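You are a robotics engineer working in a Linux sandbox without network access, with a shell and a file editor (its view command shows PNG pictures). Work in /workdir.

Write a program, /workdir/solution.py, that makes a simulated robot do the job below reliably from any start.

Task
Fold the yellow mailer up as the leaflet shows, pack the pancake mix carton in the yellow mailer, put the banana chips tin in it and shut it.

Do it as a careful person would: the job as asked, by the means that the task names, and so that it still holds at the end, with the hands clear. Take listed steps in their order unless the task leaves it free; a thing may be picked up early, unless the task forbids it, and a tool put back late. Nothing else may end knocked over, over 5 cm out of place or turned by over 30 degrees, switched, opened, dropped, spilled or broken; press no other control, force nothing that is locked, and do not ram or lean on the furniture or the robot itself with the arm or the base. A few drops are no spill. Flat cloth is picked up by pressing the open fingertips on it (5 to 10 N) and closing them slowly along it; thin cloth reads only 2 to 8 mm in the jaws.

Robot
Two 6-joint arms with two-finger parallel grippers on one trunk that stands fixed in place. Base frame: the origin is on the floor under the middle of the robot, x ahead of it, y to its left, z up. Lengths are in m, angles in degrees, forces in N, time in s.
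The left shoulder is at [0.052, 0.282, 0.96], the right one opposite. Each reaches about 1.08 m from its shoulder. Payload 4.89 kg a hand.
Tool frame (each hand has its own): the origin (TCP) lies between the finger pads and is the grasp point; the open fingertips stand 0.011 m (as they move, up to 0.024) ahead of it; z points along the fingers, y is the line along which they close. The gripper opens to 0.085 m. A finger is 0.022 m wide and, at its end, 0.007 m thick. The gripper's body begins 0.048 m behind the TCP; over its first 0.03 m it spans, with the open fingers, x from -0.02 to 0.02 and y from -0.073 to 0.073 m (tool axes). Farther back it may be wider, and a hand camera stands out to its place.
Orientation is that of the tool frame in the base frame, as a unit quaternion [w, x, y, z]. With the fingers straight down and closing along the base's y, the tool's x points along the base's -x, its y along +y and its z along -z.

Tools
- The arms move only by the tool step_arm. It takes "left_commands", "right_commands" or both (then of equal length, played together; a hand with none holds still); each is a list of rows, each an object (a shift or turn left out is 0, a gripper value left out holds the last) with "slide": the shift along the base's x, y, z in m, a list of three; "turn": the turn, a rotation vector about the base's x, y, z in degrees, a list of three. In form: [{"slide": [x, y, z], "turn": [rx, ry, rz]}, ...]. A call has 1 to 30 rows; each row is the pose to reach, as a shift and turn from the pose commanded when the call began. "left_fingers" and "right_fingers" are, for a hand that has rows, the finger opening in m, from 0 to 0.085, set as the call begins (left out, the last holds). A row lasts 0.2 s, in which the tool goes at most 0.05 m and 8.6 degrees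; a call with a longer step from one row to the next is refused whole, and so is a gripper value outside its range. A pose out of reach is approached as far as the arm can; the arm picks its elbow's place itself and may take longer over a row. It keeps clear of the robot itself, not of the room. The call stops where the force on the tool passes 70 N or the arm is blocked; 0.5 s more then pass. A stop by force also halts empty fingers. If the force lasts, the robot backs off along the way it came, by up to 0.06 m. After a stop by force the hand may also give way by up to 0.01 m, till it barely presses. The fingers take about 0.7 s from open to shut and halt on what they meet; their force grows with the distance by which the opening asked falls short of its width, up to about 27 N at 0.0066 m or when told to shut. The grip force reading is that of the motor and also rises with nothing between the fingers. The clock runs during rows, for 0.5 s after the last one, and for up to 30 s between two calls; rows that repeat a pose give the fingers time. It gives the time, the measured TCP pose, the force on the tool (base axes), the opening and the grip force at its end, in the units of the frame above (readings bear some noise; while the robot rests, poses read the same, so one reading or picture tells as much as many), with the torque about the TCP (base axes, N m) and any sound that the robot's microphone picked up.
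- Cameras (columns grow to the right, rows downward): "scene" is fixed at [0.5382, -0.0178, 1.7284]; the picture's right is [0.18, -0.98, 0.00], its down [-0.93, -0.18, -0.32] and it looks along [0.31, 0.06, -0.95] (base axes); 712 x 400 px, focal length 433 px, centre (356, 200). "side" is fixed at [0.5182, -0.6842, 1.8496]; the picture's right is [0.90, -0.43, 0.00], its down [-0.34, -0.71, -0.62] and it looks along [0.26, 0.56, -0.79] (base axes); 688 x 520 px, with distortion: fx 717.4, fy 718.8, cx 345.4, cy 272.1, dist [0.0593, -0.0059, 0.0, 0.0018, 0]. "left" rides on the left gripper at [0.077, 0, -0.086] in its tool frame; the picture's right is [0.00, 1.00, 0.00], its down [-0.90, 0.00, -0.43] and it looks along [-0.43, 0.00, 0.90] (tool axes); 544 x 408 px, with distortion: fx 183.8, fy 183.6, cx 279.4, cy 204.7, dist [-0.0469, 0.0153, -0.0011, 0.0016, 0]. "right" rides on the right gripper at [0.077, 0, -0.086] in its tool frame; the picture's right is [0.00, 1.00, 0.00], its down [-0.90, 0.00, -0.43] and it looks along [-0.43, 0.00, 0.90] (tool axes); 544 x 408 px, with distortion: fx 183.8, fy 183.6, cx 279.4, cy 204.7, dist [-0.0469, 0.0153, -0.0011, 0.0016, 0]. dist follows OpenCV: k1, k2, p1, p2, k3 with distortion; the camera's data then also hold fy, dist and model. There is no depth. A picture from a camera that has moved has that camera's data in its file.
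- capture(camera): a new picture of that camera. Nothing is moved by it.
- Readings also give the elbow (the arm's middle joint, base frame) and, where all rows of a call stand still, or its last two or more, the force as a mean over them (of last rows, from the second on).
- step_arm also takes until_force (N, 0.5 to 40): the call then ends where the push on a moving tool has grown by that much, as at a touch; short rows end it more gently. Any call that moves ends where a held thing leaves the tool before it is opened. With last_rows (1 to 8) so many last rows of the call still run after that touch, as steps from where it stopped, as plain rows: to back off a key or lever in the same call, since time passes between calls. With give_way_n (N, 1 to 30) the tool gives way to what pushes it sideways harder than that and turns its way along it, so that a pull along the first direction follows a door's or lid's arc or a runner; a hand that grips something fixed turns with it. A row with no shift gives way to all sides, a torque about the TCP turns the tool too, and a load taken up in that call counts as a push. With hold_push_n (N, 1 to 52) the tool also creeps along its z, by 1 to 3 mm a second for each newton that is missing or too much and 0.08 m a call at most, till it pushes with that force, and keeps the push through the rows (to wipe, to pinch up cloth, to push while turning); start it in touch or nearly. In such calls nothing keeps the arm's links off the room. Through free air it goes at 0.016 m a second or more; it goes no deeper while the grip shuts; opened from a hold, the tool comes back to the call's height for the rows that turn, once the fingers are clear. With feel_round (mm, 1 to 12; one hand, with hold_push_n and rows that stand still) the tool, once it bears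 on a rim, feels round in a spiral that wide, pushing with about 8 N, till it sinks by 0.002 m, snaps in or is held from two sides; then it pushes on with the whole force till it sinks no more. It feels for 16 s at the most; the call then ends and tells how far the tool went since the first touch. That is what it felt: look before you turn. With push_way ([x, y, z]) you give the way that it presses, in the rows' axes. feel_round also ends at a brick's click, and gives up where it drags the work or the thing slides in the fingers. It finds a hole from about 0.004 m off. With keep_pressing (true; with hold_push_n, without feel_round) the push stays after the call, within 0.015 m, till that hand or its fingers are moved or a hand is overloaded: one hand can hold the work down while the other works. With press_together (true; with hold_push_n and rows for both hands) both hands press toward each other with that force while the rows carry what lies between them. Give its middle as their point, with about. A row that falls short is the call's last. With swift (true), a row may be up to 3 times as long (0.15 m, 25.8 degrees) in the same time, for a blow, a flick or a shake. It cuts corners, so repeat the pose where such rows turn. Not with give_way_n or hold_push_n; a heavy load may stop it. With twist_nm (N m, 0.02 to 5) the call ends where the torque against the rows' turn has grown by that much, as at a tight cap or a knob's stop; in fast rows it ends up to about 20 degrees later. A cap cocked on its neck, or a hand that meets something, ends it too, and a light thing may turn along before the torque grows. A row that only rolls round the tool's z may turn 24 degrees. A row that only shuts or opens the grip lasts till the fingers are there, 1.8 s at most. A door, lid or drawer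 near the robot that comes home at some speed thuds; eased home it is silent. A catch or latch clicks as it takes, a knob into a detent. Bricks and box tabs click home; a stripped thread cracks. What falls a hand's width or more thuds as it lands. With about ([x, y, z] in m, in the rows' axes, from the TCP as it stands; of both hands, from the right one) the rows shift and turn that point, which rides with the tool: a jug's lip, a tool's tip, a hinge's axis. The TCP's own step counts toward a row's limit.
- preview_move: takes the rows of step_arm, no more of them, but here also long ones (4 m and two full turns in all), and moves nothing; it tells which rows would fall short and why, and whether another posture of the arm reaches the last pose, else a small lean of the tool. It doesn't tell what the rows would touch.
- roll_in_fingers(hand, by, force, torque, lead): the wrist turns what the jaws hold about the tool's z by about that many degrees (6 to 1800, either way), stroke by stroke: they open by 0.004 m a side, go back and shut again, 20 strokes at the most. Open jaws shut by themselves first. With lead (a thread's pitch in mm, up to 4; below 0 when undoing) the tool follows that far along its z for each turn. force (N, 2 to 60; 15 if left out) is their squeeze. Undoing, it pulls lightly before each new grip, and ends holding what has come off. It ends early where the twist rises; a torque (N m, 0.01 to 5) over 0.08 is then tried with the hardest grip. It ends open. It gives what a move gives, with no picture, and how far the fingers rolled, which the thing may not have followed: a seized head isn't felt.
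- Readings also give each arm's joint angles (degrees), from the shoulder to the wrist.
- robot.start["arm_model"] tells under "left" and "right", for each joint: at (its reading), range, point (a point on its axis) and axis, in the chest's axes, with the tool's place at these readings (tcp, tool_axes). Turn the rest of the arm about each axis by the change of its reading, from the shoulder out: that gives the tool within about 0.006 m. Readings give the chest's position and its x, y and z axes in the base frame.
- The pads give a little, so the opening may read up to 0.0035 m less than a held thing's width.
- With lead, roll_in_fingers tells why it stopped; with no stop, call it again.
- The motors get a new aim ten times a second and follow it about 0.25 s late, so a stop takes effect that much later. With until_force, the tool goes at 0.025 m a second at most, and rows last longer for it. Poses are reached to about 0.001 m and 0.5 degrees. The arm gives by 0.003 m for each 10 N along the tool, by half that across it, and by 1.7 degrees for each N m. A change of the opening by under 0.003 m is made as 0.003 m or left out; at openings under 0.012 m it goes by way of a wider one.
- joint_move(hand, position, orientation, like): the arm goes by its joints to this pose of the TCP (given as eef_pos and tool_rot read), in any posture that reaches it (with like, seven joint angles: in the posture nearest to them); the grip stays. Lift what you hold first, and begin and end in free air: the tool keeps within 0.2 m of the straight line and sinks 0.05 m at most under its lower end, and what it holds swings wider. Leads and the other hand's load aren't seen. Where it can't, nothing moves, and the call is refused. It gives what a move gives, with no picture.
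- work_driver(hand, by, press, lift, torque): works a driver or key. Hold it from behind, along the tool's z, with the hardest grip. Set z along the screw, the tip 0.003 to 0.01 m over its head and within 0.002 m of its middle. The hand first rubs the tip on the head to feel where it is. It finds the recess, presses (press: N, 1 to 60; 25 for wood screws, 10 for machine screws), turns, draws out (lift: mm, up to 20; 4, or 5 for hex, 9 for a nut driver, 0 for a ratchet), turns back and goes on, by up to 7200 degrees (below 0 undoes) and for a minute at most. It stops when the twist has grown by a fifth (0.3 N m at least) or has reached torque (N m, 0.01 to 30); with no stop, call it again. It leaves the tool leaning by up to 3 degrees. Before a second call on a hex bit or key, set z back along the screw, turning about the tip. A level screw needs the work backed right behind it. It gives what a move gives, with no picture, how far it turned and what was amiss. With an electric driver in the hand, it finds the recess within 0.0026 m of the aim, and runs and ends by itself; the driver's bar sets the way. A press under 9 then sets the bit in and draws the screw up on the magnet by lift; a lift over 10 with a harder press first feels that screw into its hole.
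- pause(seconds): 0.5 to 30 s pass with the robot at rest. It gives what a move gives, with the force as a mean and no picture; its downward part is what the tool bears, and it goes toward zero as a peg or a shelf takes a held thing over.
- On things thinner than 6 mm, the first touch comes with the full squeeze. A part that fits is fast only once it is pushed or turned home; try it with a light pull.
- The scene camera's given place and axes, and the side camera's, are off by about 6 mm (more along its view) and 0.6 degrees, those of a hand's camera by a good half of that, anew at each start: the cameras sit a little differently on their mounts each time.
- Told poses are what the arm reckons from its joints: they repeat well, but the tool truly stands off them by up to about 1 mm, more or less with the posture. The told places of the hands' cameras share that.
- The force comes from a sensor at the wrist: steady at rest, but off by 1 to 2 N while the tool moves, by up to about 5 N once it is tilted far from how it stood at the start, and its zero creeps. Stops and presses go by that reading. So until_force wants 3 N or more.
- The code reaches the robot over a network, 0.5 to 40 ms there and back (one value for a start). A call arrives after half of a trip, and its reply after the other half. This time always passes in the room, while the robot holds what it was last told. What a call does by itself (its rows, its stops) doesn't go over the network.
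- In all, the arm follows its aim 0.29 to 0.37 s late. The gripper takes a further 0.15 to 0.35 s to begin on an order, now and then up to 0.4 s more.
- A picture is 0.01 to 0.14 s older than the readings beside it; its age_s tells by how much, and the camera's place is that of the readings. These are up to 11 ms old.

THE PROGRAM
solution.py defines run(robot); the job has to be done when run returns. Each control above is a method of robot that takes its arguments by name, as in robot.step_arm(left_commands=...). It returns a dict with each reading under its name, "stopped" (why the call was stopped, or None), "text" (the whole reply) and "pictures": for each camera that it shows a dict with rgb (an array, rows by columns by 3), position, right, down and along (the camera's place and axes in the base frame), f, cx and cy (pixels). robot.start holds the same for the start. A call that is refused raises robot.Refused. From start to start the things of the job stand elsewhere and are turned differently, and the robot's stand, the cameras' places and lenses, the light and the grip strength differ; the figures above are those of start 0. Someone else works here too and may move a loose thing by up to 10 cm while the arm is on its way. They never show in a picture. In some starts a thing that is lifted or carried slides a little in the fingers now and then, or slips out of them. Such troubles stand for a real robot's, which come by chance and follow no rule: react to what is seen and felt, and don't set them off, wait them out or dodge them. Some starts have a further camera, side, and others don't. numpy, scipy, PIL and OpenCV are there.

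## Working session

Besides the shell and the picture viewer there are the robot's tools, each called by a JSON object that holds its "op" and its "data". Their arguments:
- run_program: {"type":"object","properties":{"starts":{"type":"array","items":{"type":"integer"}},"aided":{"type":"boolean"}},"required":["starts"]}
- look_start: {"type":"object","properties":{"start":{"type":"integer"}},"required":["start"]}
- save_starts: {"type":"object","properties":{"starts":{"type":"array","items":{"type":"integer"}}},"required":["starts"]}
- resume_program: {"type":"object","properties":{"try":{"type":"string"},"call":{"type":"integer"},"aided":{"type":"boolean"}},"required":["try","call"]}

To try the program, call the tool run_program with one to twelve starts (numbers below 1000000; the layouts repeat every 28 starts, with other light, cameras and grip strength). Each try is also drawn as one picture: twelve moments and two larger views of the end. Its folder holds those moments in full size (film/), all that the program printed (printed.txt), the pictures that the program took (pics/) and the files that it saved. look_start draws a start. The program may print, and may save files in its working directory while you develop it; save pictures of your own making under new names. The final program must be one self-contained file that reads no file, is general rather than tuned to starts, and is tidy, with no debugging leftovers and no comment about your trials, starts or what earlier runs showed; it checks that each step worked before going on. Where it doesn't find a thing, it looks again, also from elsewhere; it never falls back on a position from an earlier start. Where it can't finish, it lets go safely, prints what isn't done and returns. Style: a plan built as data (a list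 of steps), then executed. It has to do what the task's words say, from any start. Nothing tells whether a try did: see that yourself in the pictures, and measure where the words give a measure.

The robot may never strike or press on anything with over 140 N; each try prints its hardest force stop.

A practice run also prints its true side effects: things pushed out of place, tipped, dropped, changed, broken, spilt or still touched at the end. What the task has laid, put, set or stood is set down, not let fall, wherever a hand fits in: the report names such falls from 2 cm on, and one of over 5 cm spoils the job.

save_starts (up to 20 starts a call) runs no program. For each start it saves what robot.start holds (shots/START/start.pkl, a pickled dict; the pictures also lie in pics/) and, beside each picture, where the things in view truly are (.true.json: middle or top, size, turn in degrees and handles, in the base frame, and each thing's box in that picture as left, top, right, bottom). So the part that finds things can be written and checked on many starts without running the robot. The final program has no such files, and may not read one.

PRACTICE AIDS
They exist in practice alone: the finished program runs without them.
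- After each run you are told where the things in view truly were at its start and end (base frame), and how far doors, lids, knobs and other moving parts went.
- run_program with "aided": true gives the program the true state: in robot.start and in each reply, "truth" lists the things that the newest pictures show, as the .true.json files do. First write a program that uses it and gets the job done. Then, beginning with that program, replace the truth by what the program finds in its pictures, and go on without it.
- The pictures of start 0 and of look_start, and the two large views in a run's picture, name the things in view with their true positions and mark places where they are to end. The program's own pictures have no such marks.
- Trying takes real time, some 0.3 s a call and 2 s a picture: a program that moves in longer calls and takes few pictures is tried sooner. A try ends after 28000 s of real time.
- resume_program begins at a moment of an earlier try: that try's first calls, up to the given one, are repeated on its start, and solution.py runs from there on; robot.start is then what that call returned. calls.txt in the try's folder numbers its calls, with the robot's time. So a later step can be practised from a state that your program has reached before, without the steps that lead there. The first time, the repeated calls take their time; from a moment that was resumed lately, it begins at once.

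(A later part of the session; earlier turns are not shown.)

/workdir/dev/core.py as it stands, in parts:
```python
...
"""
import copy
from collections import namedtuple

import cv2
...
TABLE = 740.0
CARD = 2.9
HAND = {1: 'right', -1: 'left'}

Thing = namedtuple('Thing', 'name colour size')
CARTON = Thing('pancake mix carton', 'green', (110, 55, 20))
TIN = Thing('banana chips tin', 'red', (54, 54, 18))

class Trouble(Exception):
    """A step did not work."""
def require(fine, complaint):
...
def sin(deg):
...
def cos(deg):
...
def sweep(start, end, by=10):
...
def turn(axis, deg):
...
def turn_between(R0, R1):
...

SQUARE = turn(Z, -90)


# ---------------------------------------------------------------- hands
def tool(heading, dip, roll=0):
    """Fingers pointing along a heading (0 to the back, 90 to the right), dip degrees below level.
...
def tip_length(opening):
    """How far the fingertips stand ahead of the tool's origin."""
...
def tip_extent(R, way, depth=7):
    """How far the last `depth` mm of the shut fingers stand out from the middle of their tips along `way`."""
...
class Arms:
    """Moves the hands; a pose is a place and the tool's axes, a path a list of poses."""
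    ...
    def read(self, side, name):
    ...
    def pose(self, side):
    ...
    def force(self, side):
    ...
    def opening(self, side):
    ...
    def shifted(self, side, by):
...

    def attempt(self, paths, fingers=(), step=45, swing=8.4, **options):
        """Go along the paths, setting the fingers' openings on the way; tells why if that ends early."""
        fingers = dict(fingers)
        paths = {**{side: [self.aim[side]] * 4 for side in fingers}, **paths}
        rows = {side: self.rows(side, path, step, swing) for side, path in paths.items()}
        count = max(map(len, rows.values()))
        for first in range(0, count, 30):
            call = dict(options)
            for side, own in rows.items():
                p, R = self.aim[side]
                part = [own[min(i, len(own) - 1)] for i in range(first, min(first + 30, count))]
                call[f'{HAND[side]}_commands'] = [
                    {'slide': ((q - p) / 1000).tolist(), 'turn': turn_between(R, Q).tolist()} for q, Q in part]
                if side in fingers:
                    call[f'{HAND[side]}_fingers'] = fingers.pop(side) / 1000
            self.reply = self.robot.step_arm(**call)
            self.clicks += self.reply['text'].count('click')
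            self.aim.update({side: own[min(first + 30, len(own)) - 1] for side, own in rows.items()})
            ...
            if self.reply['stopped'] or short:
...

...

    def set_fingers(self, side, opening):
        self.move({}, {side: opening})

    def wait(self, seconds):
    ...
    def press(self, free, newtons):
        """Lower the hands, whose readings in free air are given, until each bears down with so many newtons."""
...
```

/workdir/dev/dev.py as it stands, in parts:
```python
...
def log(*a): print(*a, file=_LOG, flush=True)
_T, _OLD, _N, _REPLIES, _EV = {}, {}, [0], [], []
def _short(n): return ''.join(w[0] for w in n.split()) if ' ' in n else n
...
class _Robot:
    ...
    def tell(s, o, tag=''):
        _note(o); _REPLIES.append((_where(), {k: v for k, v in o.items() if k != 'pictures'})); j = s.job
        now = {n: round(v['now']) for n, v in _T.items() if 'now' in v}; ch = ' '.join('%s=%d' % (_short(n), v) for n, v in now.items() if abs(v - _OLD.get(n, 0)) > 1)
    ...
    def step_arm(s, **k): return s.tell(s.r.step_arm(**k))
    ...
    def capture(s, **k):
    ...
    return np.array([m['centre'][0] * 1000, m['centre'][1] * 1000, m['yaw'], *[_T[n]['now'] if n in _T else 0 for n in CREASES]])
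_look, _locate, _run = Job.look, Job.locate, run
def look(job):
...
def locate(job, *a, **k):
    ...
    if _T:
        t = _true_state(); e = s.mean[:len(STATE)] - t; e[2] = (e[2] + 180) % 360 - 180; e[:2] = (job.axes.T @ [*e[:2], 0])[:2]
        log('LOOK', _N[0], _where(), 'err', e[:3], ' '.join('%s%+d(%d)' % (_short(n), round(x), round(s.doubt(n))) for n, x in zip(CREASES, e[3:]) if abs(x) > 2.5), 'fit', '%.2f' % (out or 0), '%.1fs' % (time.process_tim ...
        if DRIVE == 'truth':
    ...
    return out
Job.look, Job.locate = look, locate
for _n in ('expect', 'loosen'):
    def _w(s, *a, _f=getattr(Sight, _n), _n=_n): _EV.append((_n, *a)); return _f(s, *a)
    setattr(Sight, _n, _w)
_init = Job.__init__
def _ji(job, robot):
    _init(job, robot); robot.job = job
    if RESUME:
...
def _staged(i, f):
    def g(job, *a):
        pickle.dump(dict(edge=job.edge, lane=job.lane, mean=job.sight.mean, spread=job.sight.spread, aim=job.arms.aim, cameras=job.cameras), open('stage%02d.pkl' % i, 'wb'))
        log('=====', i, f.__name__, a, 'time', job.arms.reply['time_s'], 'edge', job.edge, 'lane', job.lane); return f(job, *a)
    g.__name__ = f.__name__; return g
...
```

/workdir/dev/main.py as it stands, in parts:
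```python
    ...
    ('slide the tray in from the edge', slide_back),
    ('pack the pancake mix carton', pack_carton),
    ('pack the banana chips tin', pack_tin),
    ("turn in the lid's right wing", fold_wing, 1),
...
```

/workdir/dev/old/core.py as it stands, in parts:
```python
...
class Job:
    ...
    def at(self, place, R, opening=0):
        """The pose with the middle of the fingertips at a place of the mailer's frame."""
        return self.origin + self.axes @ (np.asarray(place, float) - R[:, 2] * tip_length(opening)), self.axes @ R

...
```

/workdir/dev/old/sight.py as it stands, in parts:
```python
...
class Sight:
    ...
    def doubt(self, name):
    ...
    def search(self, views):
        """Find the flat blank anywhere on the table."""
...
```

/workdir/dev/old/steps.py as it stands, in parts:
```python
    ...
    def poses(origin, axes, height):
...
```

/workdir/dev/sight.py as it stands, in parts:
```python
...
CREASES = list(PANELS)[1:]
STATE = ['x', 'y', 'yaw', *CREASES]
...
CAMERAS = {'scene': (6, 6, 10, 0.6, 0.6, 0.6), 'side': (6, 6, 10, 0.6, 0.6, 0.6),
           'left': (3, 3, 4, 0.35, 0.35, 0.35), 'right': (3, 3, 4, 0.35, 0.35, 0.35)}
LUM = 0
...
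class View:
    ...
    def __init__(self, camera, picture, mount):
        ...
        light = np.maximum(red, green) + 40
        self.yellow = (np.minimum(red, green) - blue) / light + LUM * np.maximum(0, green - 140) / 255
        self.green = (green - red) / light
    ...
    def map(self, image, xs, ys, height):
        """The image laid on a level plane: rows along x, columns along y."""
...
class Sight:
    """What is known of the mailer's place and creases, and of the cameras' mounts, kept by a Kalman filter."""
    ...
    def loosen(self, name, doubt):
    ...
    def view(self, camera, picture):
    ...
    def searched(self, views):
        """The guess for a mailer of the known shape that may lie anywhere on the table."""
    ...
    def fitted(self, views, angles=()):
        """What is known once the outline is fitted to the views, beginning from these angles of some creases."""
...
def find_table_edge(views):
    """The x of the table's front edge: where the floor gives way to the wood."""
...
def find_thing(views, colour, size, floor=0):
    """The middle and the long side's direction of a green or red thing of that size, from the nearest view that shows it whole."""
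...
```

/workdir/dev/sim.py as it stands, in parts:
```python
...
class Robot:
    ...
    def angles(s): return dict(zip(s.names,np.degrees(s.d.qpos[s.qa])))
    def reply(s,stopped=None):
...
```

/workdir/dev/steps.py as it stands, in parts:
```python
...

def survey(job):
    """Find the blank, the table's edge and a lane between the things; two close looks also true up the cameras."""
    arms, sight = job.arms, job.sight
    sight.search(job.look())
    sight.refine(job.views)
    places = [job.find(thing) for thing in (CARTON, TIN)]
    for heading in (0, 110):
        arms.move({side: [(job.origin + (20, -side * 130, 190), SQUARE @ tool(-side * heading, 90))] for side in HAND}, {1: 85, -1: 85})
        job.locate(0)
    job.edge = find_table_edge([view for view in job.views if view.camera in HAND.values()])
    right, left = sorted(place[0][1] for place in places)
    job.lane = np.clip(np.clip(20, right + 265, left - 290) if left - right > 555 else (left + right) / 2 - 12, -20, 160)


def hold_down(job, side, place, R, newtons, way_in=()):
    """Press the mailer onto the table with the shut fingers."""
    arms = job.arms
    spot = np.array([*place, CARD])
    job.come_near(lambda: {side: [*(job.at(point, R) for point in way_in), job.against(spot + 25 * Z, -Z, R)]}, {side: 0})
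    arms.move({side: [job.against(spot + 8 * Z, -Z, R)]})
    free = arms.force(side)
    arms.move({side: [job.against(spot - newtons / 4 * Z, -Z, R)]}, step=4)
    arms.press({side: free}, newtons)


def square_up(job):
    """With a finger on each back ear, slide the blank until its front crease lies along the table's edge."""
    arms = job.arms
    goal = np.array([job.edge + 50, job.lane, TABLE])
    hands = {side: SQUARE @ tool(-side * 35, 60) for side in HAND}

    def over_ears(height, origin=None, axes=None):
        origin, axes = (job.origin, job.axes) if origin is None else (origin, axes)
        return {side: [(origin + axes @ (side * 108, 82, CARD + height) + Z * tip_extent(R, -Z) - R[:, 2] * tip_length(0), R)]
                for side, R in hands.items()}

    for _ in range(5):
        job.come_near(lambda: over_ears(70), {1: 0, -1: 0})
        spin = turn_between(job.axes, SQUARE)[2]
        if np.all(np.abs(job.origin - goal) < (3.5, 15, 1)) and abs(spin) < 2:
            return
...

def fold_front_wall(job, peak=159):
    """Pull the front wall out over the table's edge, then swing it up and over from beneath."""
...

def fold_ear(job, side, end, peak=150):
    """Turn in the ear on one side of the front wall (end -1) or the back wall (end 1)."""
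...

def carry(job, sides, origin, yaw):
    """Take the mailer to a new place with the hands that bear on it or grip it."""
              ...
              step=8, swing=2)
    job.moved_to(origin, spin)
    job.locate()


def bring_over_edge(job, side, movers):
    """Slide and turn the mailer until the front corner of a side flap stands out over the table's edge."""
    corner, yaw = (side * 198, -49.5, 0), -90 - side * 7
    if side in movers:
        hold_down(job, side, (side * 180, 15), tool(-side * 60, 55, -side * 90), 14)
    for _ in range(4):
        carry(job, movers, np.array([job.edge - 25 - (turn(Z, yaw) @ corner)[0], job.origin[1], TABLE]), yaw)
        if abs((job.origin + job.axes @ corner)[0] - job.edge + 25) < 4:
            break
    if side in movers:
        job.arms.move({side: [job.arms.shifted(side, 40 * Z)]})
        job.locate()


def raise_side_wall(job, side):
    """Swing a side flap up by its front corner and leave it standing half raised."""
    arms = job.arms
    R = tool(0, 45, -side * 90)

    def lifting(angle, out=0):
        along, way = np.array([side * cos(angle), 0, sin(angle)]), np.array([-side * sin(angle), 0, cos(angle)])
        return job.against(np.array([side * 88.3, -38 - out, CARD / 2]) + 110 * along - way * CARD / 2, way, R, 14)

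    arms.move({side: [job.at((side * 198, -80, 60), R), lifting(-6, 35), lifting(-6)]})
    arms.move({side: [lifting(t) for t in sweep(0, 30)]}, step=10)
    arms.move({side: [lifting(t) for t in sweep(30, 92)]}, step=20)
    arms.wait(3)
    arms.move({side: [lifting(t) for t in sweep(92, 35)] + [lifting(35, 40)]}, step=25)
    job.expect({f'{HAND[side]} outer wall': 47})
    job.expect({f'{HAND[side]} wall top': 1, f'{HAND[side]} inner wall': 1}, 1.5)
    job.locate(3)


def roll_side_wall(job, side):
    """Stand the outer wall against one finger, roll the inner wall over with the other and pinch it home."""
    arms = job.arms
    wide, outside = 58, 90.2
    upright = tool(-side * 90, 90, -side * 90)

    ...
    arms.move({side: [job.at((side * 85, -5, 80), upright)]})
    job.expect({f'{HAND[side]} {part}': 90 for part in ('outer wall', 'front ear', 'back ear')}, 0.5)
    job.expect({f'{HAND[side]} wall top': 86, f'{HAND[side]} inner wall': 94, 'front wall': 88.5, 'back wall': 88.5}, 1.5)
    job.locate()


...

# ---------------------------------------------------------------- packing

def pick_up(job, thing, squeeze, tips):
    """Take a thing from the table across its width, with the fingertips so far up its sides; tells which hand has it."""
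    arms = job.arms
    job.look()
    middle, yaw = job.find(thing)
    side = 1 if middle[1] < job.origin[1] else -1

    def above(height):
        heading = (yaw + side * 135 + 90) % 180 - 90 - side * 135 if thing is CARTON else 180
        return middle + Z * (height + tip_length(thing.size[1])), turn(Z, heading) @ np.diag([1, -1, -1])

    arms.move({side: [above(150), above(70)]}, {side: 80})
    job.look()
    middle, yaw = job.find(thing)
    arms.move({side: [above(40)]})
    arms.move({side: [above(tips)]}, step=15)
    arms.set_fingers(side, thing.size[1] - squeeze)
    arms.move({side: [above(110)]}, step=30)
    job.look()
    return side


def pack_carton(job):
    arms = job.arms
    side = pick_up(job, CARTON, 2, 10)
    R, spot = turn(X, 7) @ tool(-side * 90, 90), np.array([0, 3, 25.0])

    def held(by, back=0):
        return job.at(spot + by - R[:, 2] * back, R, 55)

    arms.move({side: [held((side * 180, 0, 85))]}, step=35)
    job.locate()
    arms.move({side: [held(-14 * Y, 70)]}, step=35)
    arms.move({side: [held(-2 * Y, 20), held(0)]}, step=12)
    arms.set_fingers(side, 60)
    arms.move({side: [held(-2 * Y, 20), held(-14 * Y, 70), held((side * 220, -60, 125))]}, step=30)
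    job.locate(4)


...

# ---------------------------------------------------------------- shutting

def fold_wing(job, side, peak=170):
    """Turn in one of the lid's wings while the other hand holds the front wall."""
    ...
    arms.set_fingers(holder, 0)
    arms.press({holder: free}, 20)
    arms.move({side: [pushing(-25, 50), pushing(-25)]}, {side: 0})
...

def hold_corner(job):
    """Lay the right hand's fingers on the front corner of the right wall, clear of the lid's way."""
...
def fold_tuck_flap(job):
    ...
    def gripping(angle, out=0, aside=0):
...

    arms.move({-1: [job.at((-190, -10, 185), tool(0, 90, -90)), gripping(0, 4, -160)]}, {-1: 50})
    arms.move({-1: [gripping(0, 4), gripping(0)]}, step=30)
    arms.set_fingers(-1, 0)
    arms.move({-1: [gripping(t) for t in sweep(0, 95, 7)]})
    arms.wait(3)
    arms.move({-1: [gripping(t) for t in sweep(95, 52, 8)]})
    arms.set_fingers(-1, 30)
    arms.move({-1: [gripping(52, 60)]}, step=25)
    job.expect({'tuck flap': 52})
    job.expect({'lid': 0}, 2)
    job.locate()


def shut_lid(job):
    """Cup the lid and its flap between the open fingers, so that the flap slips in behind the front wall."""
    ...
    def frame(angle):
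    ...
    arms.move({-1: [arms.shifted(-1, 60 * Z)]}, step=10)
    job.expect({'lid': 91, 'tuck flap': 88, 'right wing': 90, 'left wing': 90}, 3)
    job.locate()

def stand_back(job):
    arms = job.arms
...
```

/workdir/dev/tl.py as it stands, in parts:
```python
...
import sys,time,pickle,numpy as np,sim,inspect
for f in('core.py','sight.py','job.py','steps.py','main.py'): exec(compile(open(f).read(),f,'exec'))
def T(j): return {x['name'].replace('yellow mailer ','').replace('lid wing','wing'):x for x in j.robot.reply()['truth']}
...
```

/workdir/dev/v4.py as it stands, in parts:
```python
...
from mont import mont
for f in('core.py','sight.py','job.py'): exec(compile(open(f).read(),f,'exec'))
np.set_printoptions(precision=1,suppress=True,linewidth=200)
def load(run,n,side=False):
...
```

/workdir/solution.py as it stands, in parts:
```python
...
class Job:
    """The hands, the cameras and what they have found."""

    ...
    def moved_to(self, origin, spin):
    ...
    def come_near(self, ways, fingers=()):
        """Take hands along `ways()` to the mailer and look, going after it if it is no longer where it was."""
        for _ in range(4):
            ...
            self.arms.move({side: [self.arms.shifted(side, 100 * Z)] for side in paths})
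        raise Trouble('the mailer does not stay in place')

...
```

```bash
cd /workdir/dev; python3 - <<'E'
s=open('sight.py').read()
s=s.replace(" + LUM * np.maximum(0, green - 140) / 255","").replace("LUM = 0\n","")
open('sight.py','w').write(s)

s=open('core.py').read()
a=s.index("    def attempt(self"); b=s.index("    def set_fingers")
s=s[:a]+'''    def attempt(self, paths, fingers=(), step=45, swing=8.4, carrying=False, **options):
        """Go along the paths, setting the fingers' openings on the way; tells why if that ends early.

        Card that slides off the fingers halts the robot as a lost load does: unless carrying, both hands then go on.
        """
        fingers = dict(fingers)
        paths = {**{side: [self.aim[side]] * 4 for side in fingers}, **paths}
        while any(paths.values()):
            rows = {side: self.rows(side, path or [self.aim[side]], step, swing) for side, path in paths.items()}
            count, call = min(30, max(map(len, rows.values()))), dict(options)
            for side, own in rows.items():
                own += own[-1:] * (count - len(own))
                p, R = self.aim[side]
                call[f'{HAND[side]}_commands'] = [
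                    {'slide': ((q - p) / 1000).tolist(), 'turn': turn_between(R, Q).tolist()} for q, Q in own[:count]]
            call.update({f'{HAND[side]}_fingers': opening / 1000 for side, opening in fingers.items()})
            self.reply = self.robot.step_arm(**call)
            self.clicks += self.reply['text'].count('click')
            why = self.reply['stopped']
            if why:
                held_at, self.aim = self.aim, {side: self.pose(side) for side in HAND}
                if carrying or 'left the tool' not in why:
                    return why
                row = int(re.search(r'row (\\d+)|$', why)[1] or count)
                paths = {side: rows[side][min(row, len(rows[side]) - 1):] if side in rows else [held_at[side]] for side in HAND}
                continue
            self.aim.update({side: own[count - 1] for side, own in rows.items()})
            if any(np.linalg.norm(self.pose(side)[0] - self.aim[side][0]) > 25 for side in rows):
                self.aim.update({side: self.pose(side) for side in rows})
                return 'a hand fell short of its place'
            paths, fingers = {side: own[count:] for side, own in rows.items()}, {}
        return None

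    def move(self, paths, fingers=(), **options):
        why = self.attempt(paths, fingers, **options)
        require(not why, why)

'''+s[b:]
s=s.replace("import copy\n","import copy\nimport re\n")
open('core.py','w').write(s)
E
cat > job.py <<'E'


class Job:
    """The hands, the cameras and what they have found."""

    def __init__(self, robot):
        self.robot, self.arms, self.sight = robot, Arms(robot), Sight()
        self.cameras = [camera for camera in CAMERAS if camera != 'side' or camera in robot.start['pictures']]
        self.views, self.edge, self.lane = [], None, None

    @property
    def origin(self):
        return np.array([self.sight['x'], self.sight['y'], TABLE])

    @property
    def axes(self):
        return turn(Z, self.sight['yaw'])

    def local(self, point):
        return self.axes.T @ (point - self.origin)

    def at(self, place, R, opening=0):
        """The pose with the middle of the fingertips at a place of the mailer's frame."""
        return self.origin + self.axes @ (np.asarray(place, float) - R[:, 2] * tip_length(opening)), self.axes @ R

    def against(self, place, way, R, depth=7, opening=0):
        """The pose at which the fingers, pushing along `way`, meet a face at that place."""
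        return self.at(place - way * tip_extent(R, way, depth), R, opening)

    def look(self):
        self.views = [self.sight.view(camera, self.robot.capture(camera=camera)['pictures'][camera]) for camera in self.cameras]
        return self.views

    def expect(self, angles, doubt):
        for crease, angle in angles.items():
            self.sight.expect(crease, angle, doubt)

    def expect_place(self, origin, spin, doubt):
        for name, value, share in zip(STATE, (*origin[:2], self.sight['yaw'] + spin), (1, 1, 0.4)):
            self.sight.expect(name, value, doubt * share)

    def sees_mailer(self, drift=2, guesses=({},)):
        """Look and fit the mailer's outline, near its last place or else anywhere, from the best of some guesses of angles."""
        for name, share in zip(STATE, (1, 1, 0.5)):
            self.sight.loosen(name, drift * share)
        views = self.look()
        fits = [self.sight.fitted(views, angles) for angles in guesses]
        if max(fit.share for fit in fits) < 0.55:
            fits.append(self.sight.searched(views).fitted(views, guesses[0]))
        best = max(fits, key=lambda fit: fit.support + 25 * (fit is fits[0]))
        if best.share > 0.35:
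            self.sight = best
        return best.share > 0.35

    def locate(self, drift=2, guesses=({},)):
        require(self.sees_mailer(drift, guesses) or self.sees_mailer(drift, guesses), 'the mailer cannot be made out')

    def measure(self, crease, expected, least=0, drift=2):
        """The angle of a crease that should have come to the expected one."""
        self.sight.expect(crease, expected, 8)
        self.locate(drift, [{crease: angle} for angle in sweep(expected, least, 26)])
        return self.sight[crease]

    def come_near(self, ways, fingers=()):
        """Take hands along `ways()` to the mailer and look, going after it if it is no longer where it was."""
        for _ in range(4):
            aimed_at, paths = self.origin, ways()
            self.arms.move(paths, fingers)
            self.locate()
            if np.linalg.norm(self.origin - aimed_at) < 12:
                return
            self.arms.move({side: [self.arms.shifted(side, 60 * Z)] for side in paths})
        raise Trouble('the mailer does not stay in place')

    def find(self, thing, floor=0):
        return find_thing(self.views, thing.colour, np.array(thing.size), floor)

    def look_around(self, sees, name):
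        """Look until `sees()` gives something, taking the hands and their cameras elsewhere as need be."""
        for place in (None, (760, 260), (560, 420), (850, 400)):
            if place:
                self.arms.move({side: [self.arms.shifted(side, Z * max(0, TABLE + 280 - self.arms.aim[side][0][2])),
                                       (np.array([place[0], (self.lane or 0) - side * place[1], TABLE + 320]), DOWN)] for side in HAND})
            found = sees()
            if found:
                return found
        raise Trouble(f'the {name} is not to be found')

    def seek(self, thing):
        return self.look_around(lambda: self.look() and self.find(thing), thing.name)
E
python3 - <<'E'
s=open('core.py').read()
s=s.replace('''SQUARE = turn(Z, -90)
''','''SQUARE = turn(Z, -90)
DOWN = np.diag([-1.0, 1, -1])
''')
open('core.py','w').write(s)
s=open('steps.py').read()
def cut(a,b,new):
    global s
    i=s.index(a); j=s.index(b,i); s=s[:i]+new+s[j:]
cut("def survey","def fold_front_wall",'''def survey(job):
    """Find the blank, the table's edge and a lane between the things; two close looks also true up the cameras."""
    job.expect_place(np.array([750, 0]), -90, 500)
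    job.sight = job.sight.searched(job.look())
    job.look_around(job.sees_mailer, 'mailer')
    right, left = sorted(job.seek(thing)[0][1] for thing in (CARTON, TIN))
    job.lane = np.clip(np.clip(20, right + 265, left - 290) if left - right > 555 else (left + right) / 2 - 12, -20, 160)
    for heading in (0, 110):
        job.arms.move({side: [(job.origin + (20, -side * 130, 190), turn(Z, side * heading) @ DOWN)] for side in HAND}, {1: 85, -1: 85})
        job.locate(0)
    job.edge = find_table_edge([view for view in job.views if view.camera in HAND.values()])


def hold_down(job, side, place, R, newtons, opening=0):
    """Press the mailer onto the table with the fingertips."""
    arms = job.arms

    def above(height):
        return job.against(np.array([*place, CARD + height]), -Z, R, opening=opening)

    arms.move({side: [above(22), above(8)]})
    free = arms.force(side)
    arms.move({side: [above(-newtons / 4)]}, step=4)
    arms.press({side: free}, newtons)


def square_up(job):
    """With a finger on each back ear, slide the blank until its front crease lies along the table's edge."""
    arms = job.arms
    goal = np.array([job.edge + 52, job.lane, TABLE])
    hands = {side: SQUARE @ tool(-side * 35, 60) for side in HAND}

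    def over_ears(height, shift=0, spin=0):
        spots = {side: job.origin + shift + turn(Z, spin) @ job.axes @ (side * 108, 82, CARD + height) for side in HAND}
        return {side: [(spots[side] + Z * tip_extent(R, -Z) - R[:, 2] * tip_length(0), R)] for side, R in hands.items()}

    for _ in range(8):
        job.come_near(lambda: over_ears(70), {1: 0, -1: 0})
        shift, spin = goal - job.origin, turn_between(job.axes, SQUARE)[2]
        if abs(shift[0]) < 3 and abs(shift[1]) < 15 and abs(spin) < 2:
            return
        spin = np.clip(1.4 * spin, -40, 40)
        arms.move(over_ears(8))
        free = {side: arms.force(side) for side in HAND}
        arms.move(over_ears(-2), step=4)
        arms.press(free, 8)
        sunk = {side: arms.aim[side][0] - path[0][0] for side, path in over_ears(0).items()}
        way = [over_ears(0, 1.1 * shift * t, spin * t) for t in sweep(0, 1, 0.1)]
        arms.move({side: [(poses[side][0][0] + sunk[side], hands[side]) for poses in way] for side in HAND}, step=15)
        arms.move({side: [arms.shifted(side, 12 * Z), arms.shifted(side, 70 * Z)] for side in HAND})
        job.expect_place(goal, 0.67 * spin, 3 + np.linalg.norm(shift) / 10 + abs(spin) / 4)
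        job.locate()
    raise Trouble('the blank does not come square to the edge')


def get_under_flap(job, holder, pusher):
    """Tip the blank over the table's edge, put the left fingers under its raised far end and hold its base down."""
    arms = job.arms
    low, wide = np.array([-56, 238, 2.0]), 70

    def over_front(height):
        return job.against(np.array([15, -104, height]), -Z, holder, opening=wide)

    for _ in range(3):
        arms.move({1: [job.at((30, -130, 110), holder), over_front(22)],
                   -1: [job.at((-150, 200, 120), pusher), job.against(low - 34 * X + 20 * Z, -Z, pusher)]}, {1: wide, -1: 0})
        job.locate()
        if abs(job.origin[0] - job.edge - 52) < 6 and abs(job.origin[1] - job.lane) < 25:
            break
        arms.move({side: [arms.shifted(side, 100 * Z)] for side in HAND})
        square_up(job)
    arms.move({1: [over_front(12)], -1: [job.against(low - 34 * X, -Z, pusher)]}, step=10)
    arms.move({1: [over_front(-6.5)]}, step=4)
    arms.move({-1: [job.against(low, -Z, pusher)]}, step=15)
    arms.move({1: [over_front(12)]}, step=5)
    hold_down(job, 1, (15, -20), holder, 26, wide)
    job.expect({'back wall': 6, 'lid': 4}, 2)
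    job.locate(3)


def fold_back_wall(job):
    """Swing the blank's far end up and over, then slide down the lid and bend the back wall itself further."""
    arms = job.arms
    holder, pusher = tool(0, 19), tool(80, 38, 90)

    def lifting(angle, inward=0.0, out=0):
        """On the tuck flap's edge, or that share of the way from there to the back wall."""
        along, way = np.array([0, cos(angle), sin(angle)]), np.array([0, -sin(angle), cos(angle)])
        R = tool(80 + 25 * min(1, 3 * inward), 38 + 22 * min(1, 3 * inward), 90)
        place = np.array([-56 + 16 * inward - out, 54, CARD / 2]) + (184 - 134 * inward) * along - way * CARD / 2
        return job.against(place, way, R, 14)

    for _ in range(3):
        if job.sight['back wall'] < 15:
            get_under_flap(job, holder, pusher)
            arms.move({-1: [lifting(t) for t in sweep(5, 25)]}, step=12)
        else:
            below = job.sight['back wall'] - 10
            arms.move({-1: [lifting(below, out=50), lifting(below)]})
        arms.move({-1: [lifting(t) for t in sweep(max(35, job.sight['back wall']), 135)]}, step=35)
        arms.move({-1: [lifting(135, t) for t in sweep(0, 1, 0.12)]}, step=20)
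        arms.move({-1: [lifting(t, 1) for t in sweep(135, 158, 5)]}, step=5)
        arms.wait(8)
        arms.move({-1: [lifting(t, 1) for t in sweep(158, 132)] + [lifting(132, t) for t in sweep(1, 0, 0.12)]}, step=20)
        arms.move({-1: [lifting(t) for t in sweep(132, 80)] + [lifting(80, out=50)]}, step=35)
        job.expect({'right back ear': -26, 'left back ear': -26, 'lid': 2, 'tuck flap': 0}, 3)
        angle = job.measure('back wall', 91)
        if not 15 < angle < 82:
            arms.move({1: [arms.shifted(1, 30 * Z), job.at((30, -150, 60), holder)]}, step=30)
        if angle > 82:
            return
    raise Trouble('the back wall does not stay up')


''')
cut("def fold_front_wall","def fold_ear",'''def fold_front_wall(job):
    """Pull the front wall out over the table's edge, then swing it up and over from beneath."""
    arms = job.arms
    holder, pusher = tool(90, 41, 90), tool(0, 45)
    hinge = np.array([24, -54, CARD / 2])

    def lifting(angle):
        along, way = np.array([0, -cos(angle), sin(angle)]), np.array([0, sin(angle), cos(angle)])
        if angle < 45:
            return job.at(hinge + 62.5 * along - way * CARD / 2 + pusher @ (11, 0, 13 + (45 - angle) / 9), pusher)
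        return job.at(hinge + 49.5 * along - way * CARD / 2 + pusher @ (11, 0, 0), pusher)

    job.come_near(lambda: {-1: [job.at((-200, 10, 150), holder), job.at((-110, 15, 60), holder)]})
    hold_down(job, -1, (-62, 25), holder, 28)
    for _ in range(5):
        missing = job.origin[0] - job.edge - 27
        if abs(missing) < 3:
            break
        arms.move({-1: [arms.shifted(-1, -X * (1.1 * missing + 3 * np.sign(missing))), arms.shifted(-1, -X * 1.1 * missing)]}, step=8)
        job.expect_place(job.origin - X * missing, 0, 5)
        job.locate()
    require(abs(job.origin[0] - job.edge - 27) < 8, "the front wall does not come out over the table's edge")
    for _ in range(3):
        arms.move({1: [job.at((30, -150, 30), pusher), job.at((30, -135, -25), pusher), lifting(-8)]}, {1: 0})
        arms.move({1: [lifting(t) for t in sweep(0, 30)]}, step=6)
        arms.move({1: [lifting(t) for t in sweep(30, 159)]}, step=12)
        arms.wait(8)
        arms.move({1: [lifting(t) for t in sweep(159, 60)] + [job.at((150, -130, 80), pusher)]}, step=20)
        job.expect({'back wall': 86.5, 'right front ear': -38, 'left front ear': -38}, 3)
        if job.measure('front wall', 93) > 82:
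            arms.move({-1: [arms.shifted(-1, 22 * Z)]}, step=10)
            job.locate()
            hold_down(job, -1, (-58, 5), holder, 26)
            job.locate()
            return
    raise Trouble('the front wall does not stay up')


''')
cut("def fold_ear","def carry",'''def fold_ear(job, side, end):
    """Turn in the ear on one side of the front wall (end -1) or the back wall (end 1)."""
    arms = job.arms
    flip = np.array([side, -end, 1])
    wall = 'front' if end < 0 else 'back'

    def pushing(angle, out=0):
        R = tool(-side * (90 + end * np.interp(angle, (0, 150), (14, -12))), np.interp(angle, (60, 150), (35, 42)), -side * 90)
        along, way = np.array([cos(angle), sin(angle), 0]), np.array([-sin(angle), cos(angle), 0])
        place = flip * (np.array([85, -55, 17]) + 38 * along - way * CARD / 2)
        return job.against(place - out * R[:, 2], flip * way, R)

    for _ in range(3):
        arms.move({side: [pushing(-55, 50), pushing(-55)]}, {side: 0})
        arms.move({side: [pushing(t) for t in sweep(-45, 150, 12)]}, step=9)
        arms.wait(4)
        arms.move({side: [pushing(t) for t in sweep(150, 50, 20)] + [pushing(50, 70)]}, step=20)
        job.sight.loosen(f'{wall} wall', 4)
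        if job.measure(f'{HAND[side]} {wall} ear', 87, -35, drift=1) > 65:
            return
    raise Trouble('an ear does not stay turned in')


''')
s=s.replace("    job.moved_to(origin, spin)\n","    job.expect_place(origin, spin, 4)\n")
cut("def bring_over_edge","def roll_side_wall",'''def bring_over_edge(job, side, movers):
    """Slide and turn the mailer until the front corner of a side flap stands out over the table's edge."""
    corner, yaw, overhang = (side * 198, -49.5, 0), -90 - side * 7, 23
    if side in movers:
        hold_down(job, side, (side * 180, 15), tool(-side * 60, 55, -side * 90), 14)
    for _ in range(4):
        carry(job, movers, np.array([job.edge - overhang - (turn(Z, yaw) @ corner)[0], job.origin[1], TABLE]), yaw)
        missing = (job.origin + job.axes @ corner)[0] - job.edge + overhang
        if abs(missing) < 4:
            break
    require(abs(missing) < 8, "the side flap does not come out over the table's edge")
    if side in movers:
        job.arms.move({side: [job.arms.shifted(side, 40 * Z)]})
        job.locate()


def raise_side_wall(job, side):
    """Swing a side flap up by its front corner and leave it standing half raised."""
    arms = job.arms
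    R = tool(0, 45, -side * 90)

    def lifting(angle, out=0):
        along, way = np.array([side * cos(angle), 0, sin(angle)]), np.array([-side * sin(angle), 0, cos(angle)])
        return job.against(np.array([side * 88.3, -38 - out, CARD / 2]) + 110 * along - way * CARD / 2, way, R, 14)

    for _ in range(3):
        arms.move({side: [job.at((side * 198, -80, 60), R), lifting(-6, 35), lifting(-6)]})
        arms.move({side: [lifting(t) for t in sweep(0, 30)]}, step=10)
        arms.move({side: [lifting(t) for t in sweep(30, 92)]}, step=20)
        arms.wait(3)
        arms.move({side: [lifting(t) for t in sweep(92, 35)] + [lifting(35, 40)]}, step=25)
        job.expect({f'{HAND[side]} wall top': 1, f'{HAND[side]} inner wall': 1}, 1)
        if job.measure(f'{HAND[side]} outer wall', 47, drift=3) > 38:
            return
    raise Trouble('the side flap does not stay raised')


''')
s=s.replace("""    job.expect({f'{HAND[side]} {part}': 90 for part in ('outer wall', 'front ear', 'back ear')}, 0.5)
    job.expect({f'{HAND[side]} wall top': 86, f'{HAND[side]} inner wall': 94, 'front wall': 88.5, 'back wall': 88.5}, 1.5)
    job.locate()
""","""    job.expect({f'{HAND[side]} {part}': 89.8 for part in ('outer wall', 'wall top', 'inner wall', 'front ear', 'back ear')}, 0.3)
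    job.expect({'front wall': 88.5, 'back wall': 88.5}, 1)
    job.locate()
""")
cut("# ---------------------------------------------------------------- packing","# ---------------------------------------------------------------- shutting",'''# ---------------------------------------------------------------- packing

def is_packed(job, thing):
    """Whether the last look shows the thing lying in the tray, clear of where the wings and the tuck flap will go."""
    found = job.find(thing, thing.floor)
    if not found:
        return False
    middle, askew = job.local(found[0]), found[1] - job.sight['yaw'] if thing is CARTON else 0
    reach = np.abs(turn(Z, askew)[:2, :2]) @ thing.size[:2] / 2
    return abs(middle[0]) + reach[0] < 73 and -45 < middle[1] - reach[1] and middle[1] + reach[1] < 58


def pick_up(job, thing):
    """Take a thing across its width and lift it; tells which hand has it, or None if the grip failed."""
    arms = job.arms
    middle, yaw = job.seek(thing)
    side = 1 if middle[1] < job.origin[1] else -1

    def above(height):
        facing = (yaw + side * 135 + 90) % 180 - 90 - side * 135 if thing is CARTON else 180
        return middle + Z * (height + tip_length(thing.size[1])), turn(Z, facing - 180) @ DOWN

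    for _ in range(4):
        aimed_at = middle
        arms.move({side: [above(130), above(70)]}, {side: 80})
        middle, yaw = job.seek(thing)
        if np.linalg.norm(middle - aimed_at) < 15:
            break
    arms.move({side: [above(40)]})
    if not arms.attempt({side: [above(thing.grip_height)]}, until_force=8):
        arms.set_fingers(side, thing.grip)
        if is_held(job, side, thing) and not arms.attempt({side: [above(95 + thing.grip_height)]}, step=30, carrying=True):
            return side
    arms.set_fingers(side, 80)
    arms.move({side: [above(130)]})
    return None


def is_held(job, side, thing):
    return thing.grip + 0.9 < job.arms.opening(side) < thing.size[1] + 3


def put_in(job, side, thing):
    """Carry the held thing over the side wall and set it down; the carton goes in with the hand leaning clear of the lid."""
    arms, width = job.arms, thing.size[1]
    level = tool(-side * 90, 90) if thing is CARTON else tool(0, 90)
    R, spot = (turn(X, 7) @ level, np.array([0, 3, 25.0])) if thing is CARTON else (level, np.array([0, -6, 27.5]))

    def held(back, aside=0):
        return job.at(spot - R[:, 2] * back + (aside, -back / 5, 0), R, width)

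    beside = job.at((side * 210, 0, 95 + thing.grip_height), level, width)
    if not arms.attempt({side: [beside]}, step=35, carrying=True):
        job.locate()
        in_hand = job.find(thing, 95)
        if in_hand:
            spot -= level[:, 0] * np.clip((in_hand[0] - beside[0]) @ beside[1][:, 0], -15, 15)
        if is_held(job, side, thing) and not arms.attempt({side: [held(75), held(25)]}, step=35, carrying=True):
            arms.attempt({side: [held(0)]}, carrying=True, until_force=8)
    arms.set_fingers(side, width + (5 if thing is CARTON else 10))
    if abs(job.local(arms.aim[side][0])[0]) < 40:
        arms.move({side: [held(75)]}, step=25)
    job.locate(4)
    packed = is_packed(job, thing)
    arms.move({side: [arms.shifted(side, 25 * Z), job.at((side * 220, -55, 150), level, width)]}, step=30)
    return packed


def pack(job, thing):
    for _ in range(5):
        side = pick_up(job, thing)
        if side and put_in(job, side, thing):
            return
        job.locate()
        if is_packed(job, thing):
            return
    raise Trouble(f'the {thing.name} does not come to lie in the mailer')


''')
cut("    arms.press({holder: free}, 20)","def hold_corner",'''    require(1 < arms.opening(holder) < 6, 'the front wall is not between the fingers')
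    arms.press({holder: free}, 20)
    for _ in range(3):
        arms.move({side: [pushing(-25, 50), pushing(-25)]}, {side: 0})
        arms.move({side: [pushing(t) for t in sweep(-15, 170, 12)]}, step=9)
        arms.wait(7)
        arms.move({side: [pushing(t) for t in sweep(170, 60, 20)] + [pushing(60, 80)]}, step=20)
        job.expect({'lid': -1, 'back wall': 89, 'front wall': 90}, 1)
        if job.measure(f'{HAND[side]} wing', 95) > 82:
            arms.move({holder: [job.at(grip, H, 3)] * 3}, {holder: 24})
            arms.move({holder: [job.at(grip - H[:, 2] * 60, H, 24), job.at((holder * 220, -60, 150), H, 24)]})
            job.locate()
            return
    raise Trouble('a wing does not stay turned in')


''')
s=s.replace("def fold_wing(job, side, peak=170):","def fold_wing(job, side):")
cut("    arms.move({-1: [job.at((-190, -10, 185)","def shut_lid",'''    arms.move({-1: [job.at((-190, -10, 185), tool(0, 90, -90)), gripping(0, 4, -160)]}, {-1: 50})
    arms.move({-1: [gripping(0, 4), gripping(0)]}, step=30)
    arms.set_fingers(-1, 0)
    require(1 < arms.opening(-1) < 6, 'the tuck flap is not between the fingers')
    arms.move({-1: [gripping(t) for t in sweep(0, 95, 7)]})
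    arms.wait(3)
    arms.move({-1: [gripping(t) for t in sweep(95, 52, 8)]})
    arms.set_fingers(-1, 30)
    arms.move({-1: [gripping(52, 60)]}, step=25)
    job.expect({'lid': 0, 'back wall': 90}, 1)
    require(job.measure('tuck flap', 52) > 35, 'the tuck flap does not stay bent')


''')
cut("    job.expect({'lid': 91","def stand_back",'''    job.expect({'tuck flap': 88, 'back wall': 91}, 1)
    require(job.measure('lid', 91, 40) > 85, 'the lid does not stay shut')


''')
s=s.replace("""    arms.wait(3)
    job.locate()
""","""    arms.wait(3)
    require(job.measure('lid', 91, 40) > 85, 'the lid has come open')
""")
open('steps.py','w').write(s)
s=open('core.py').read()
s=s.replace("""Thing = namedtuple('Thing', 'name colour size')
CARTON = Thing('pancake mix carton', 'green', (110, 55, 20))
TIN = Thing('banana chips tin', 'red', (54, 54, 18))""","""# grip: the opening that holds it gently; grip_height: of the fingertips over its bottom; floor: what it will lie on
Thing = namedtuple('Thing', 'name colour size grip grip_height floor')
CARTON = Thing('pancake mix carton', 'green', (110, 55, 20), 53, 10, CARD)
TIN = Thing('banana chips tin', 'red', (54, 54, 18), 50, 4, CARD + 20)""")
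open('core.py','w').write(s)
s=open('main.py').read()
s=s.replace("pack_carton)","pack, CARTON)").replace("pack_tin)","pack, TIN)")
open('main.py','w').write(s)
s=open('dev.py').read()
s=s.replace("Job.look, Job.locate, run","Job.look, Job.sees_mailer, run").replace("Job.look, Job.locate = look, locate","Job.look, Job.sees_mailer = look, locate").replace("(out or 0)","s.share")
s=s.replace("'%s%+d(%d)' % (_short(n), round(x), round(s.doubt(n))) for n, x in zip(CREASES, e[3:]) if abs(x) > 2.5)","'%s%+d' % (_short(n), round(x)) for n, x in zip(CREASES, e[3:]) if abs(x) > 5 and n in job.robot.fresh)")
s=s.replace("_EV.append((_n, *a)); return","(_EV.append((_n, *a)) if s is _JOB[0].sight else 0); return").replace("_init(job, robot); robot.job = job","_init(job, robot); robot.job = job; _JOB[0] = job").replace("_T, _OLD,","_JOB = [None]\n_T, _OLD,")
s=s.replace("f.__name__, a, 'time'","f.__name__, str(a)[:20], 'time'")
s=s.replace("for _n in ('expect', 'loosen'):","""_find = Job.find
def find(job, thing, floor=0):
    f = _find(job, thing, floor); t = _T.get(thing.name)
    log('  FIND', thing.colour, floor, f and (f[0], round(f[1])), *(('true', np.array(t['centre']) * 1000, t['yaw'], t.get('tilt')) if t else ())); return f
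Job.find = find
for _n in ('expect', 'loosen'):""")
open('dev.py','w').write(s)
E
grep -h "fold_wing:1[3-6]" ../runs/018_start8/log.txt | cut -c1-90 | head -5
cat > v8.py <<'E'
"""Offline checks: crease guesses, displaced priors, things in the hand and in the tray."""
from v4 import *
class J(Job):
    def __init__(s,run,n):
        s.d,s.sight,s.V=load(run,n); s.sight.mean[:3]=s.d['true'][:3]+(1,-1,.5)
    def look(s): s.views=s.V; return s.V
def tags(run): return [pickle.load(open(f,'rb'))['tag'] for f in sorted(glob.glob('../runs/%s/look*.pkl'%run))]
rng=np.random.default_rng(0)
for run in sys.argv[1:]:
    T=tags(run); f=lambda t,k=0:[i+1 for i,x in enumerate(T) if x==t][k]
    for crease,exp,least,ns in(('back wall',91,0,[f('fold_back_wall:32'),f('fold_back_wall:13')]),('front wall',93,0,[f('fold_front_wall:26'),f('fold_front_wall:19')]),
        ('right front ear',87,-35,[f('fold_ear:18'),f('fold_ear:18')-1]),('right back ear',87,-35,[f('fold_ear:18',1),f('fold_ear:18')]),('left front ear',87,-35,[f('fold_ear:18',2),f('fold_ear:18',2)-1]),('left back ear',87,-35,[f('fold_ear:18',3),f('fold_ear:18',2)]),
        ('right outer wall',47,0,[f('raise_side_wall:16'),f('raise_side_wall:16')-1]),('right wing',95,0,[f('fold_wing:23'),f('fold_wing:12')]),('left wing',95,0,[f('fold_wing:23',1),f('fold_wing:12',1)]),('tuck flap',52,0,[f('fold_tuck_flap:18'),f('hold_corner:9')])):
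        print(crease,[round(J(run,n).measure(crease,exp,least)) for n in ns],end='; ')
    print()
    for n in (4,f('fold_back_wall:13'),f('fold_front_wall:12'),f('slide_back:7'),f('pack_carton:9'),f('pack_tin:9'),f('fold_wing:12'),f('fold_wing:12',1),f('hold_corner:4')):
        j=J(run,n); a=rng.uniform(0,7); j.sight.mean[:3]+=(90*np.cos(a),90*np.sin(a),rng.uniform(-25,25)); t=time.time(); ok=j.sees_mailer(); e=j.sight.mean[:3]-j.d['true'][:3]; e[2]=(e[2]+180)%360-180
        print(n,ok,e,'%.0fs'%(time.time()-t),end='; ')
    print()
    for th,t in((CARTON,'pack_carton'),(TIN,'pack_tin')):
        for n,fl in((f(t+':2',1),0),(f(t+':2',2),110-th.grip_height),(f(t+':14'),th.floor)):
            j=J(run,n); j.look(); tr=j.d['truth'][th.name]; o=[find_thing([v],th.colour,np.array(th.size),fl) for v in j.V]
            print(th.colour,n,[None if x is None else (x[0][:2]-np.array(tr['centre'][:2])*1000).round().astype(int).tolist() for x in o],end='; ')
        print()
E
(OMP_NUM_THREADS=1 python3 v8.py 018_start1 > /tmp/a.txt 2>&1 & OMP_NUM_THREADS=1 python3 v8.py 018_start8 > /tmp/b.txt 2>&1; wait); cat /tmp/a.txt /tmp/b.txt
```

```text
  fold_wing:13 |  | 0,0 0 L-1,0,2 R0,-1,0 w23.6,64.4 
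  fold_wing:15 |  | 0,0 0 L0,0,0 R1,-1,0 w2.7,64.4 
  fold_wing:16 |  | 0,0 0 L-1,-2,11 R0,0,0 w2.7,64.4 
  fold_wing:16 |  | 0,0 0 L-1,-4,18 R0,0,0 w2.7,64.4 
  fold_wing:16 |  | 0,0 0 L-1,-3,22 R1,-1,0 w2.7,64.4 
back wall [92, 0]; front wall [90, 3]; right front ear [88, -41]; right back ear [88, -27]; left front ear [85, -37]; left back ear [87, -26]; right outer wall [47, 0]; right wing [100, -3]; left wing [94, 2]; tuck flap [54, 0]; 
4 True [1.4 0.4 0.2] 2s; 7 True [ 0.6  0.3 -0.2] 1s; 11 True [ 2.1  0.4 -0.1] 1s; 31 True [ 0.1  0.7 -0.5] 1s; 35 True [ 1.6  1.8 -0.6] 1s; 40 True [-1.5  0.8  0. ] 1s; 42 True [ 0.4  0.2 -0.3] 1s; 45 True [ 0.5  1.1 -0.5] 1s; 48 True [0.6 2.7 0.3] 1s; 
green 33 [None, [5, -1], None]; green 34 [[30, 309], None, None]; green 36 [[3, 0], None, [4, 9]]; 
red 38 [[2, -1], None, [3, 0]]; red 39 [None, None, [6, -1]]; red 41 [[3, -1], [-2, -4], [3, 8]]; 
back wall [92, 0]; front wall [91, 1]; right front ear [79, -38]; right back ear [90, -29]; left front ear [-5, -7]; left back ear [90, -27]; right outer wall [48, 1]; right wing [91, 93]; left wing [95, 95]; tuck flap [54, 1]; 
4 True [ 0.7  0.8 -0.4] 2s; 10 True [ 0.5 -0.8  0.1] 1s; 14 True [1.  0.1 0.2] 1s; 34 True [-0.6  0.2 -0.2] 1s; 38 True [ 0.2 -0.4 -0.3] 1s; 43 True [-1.2  0.8  0.1] 1s; 45 True [-0.3  0.6  0.1] 1s; 48 True [ 0.1  0.  -0.4] 1s; 51 True [ 0.2  1.1 -0. ] 1s; 
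green 36 [None, [3, -1], None]; green 37 [[-359, -744], [9, 2], None]; green 39 [[2, 1], None, [5, 9]]; 
red 41 [[-3, -2], None, [3, 0]]; red 42 [None, None, [6, 0]]; red 44 [[2, 1], [4, -1], [3, 9]]; 
```

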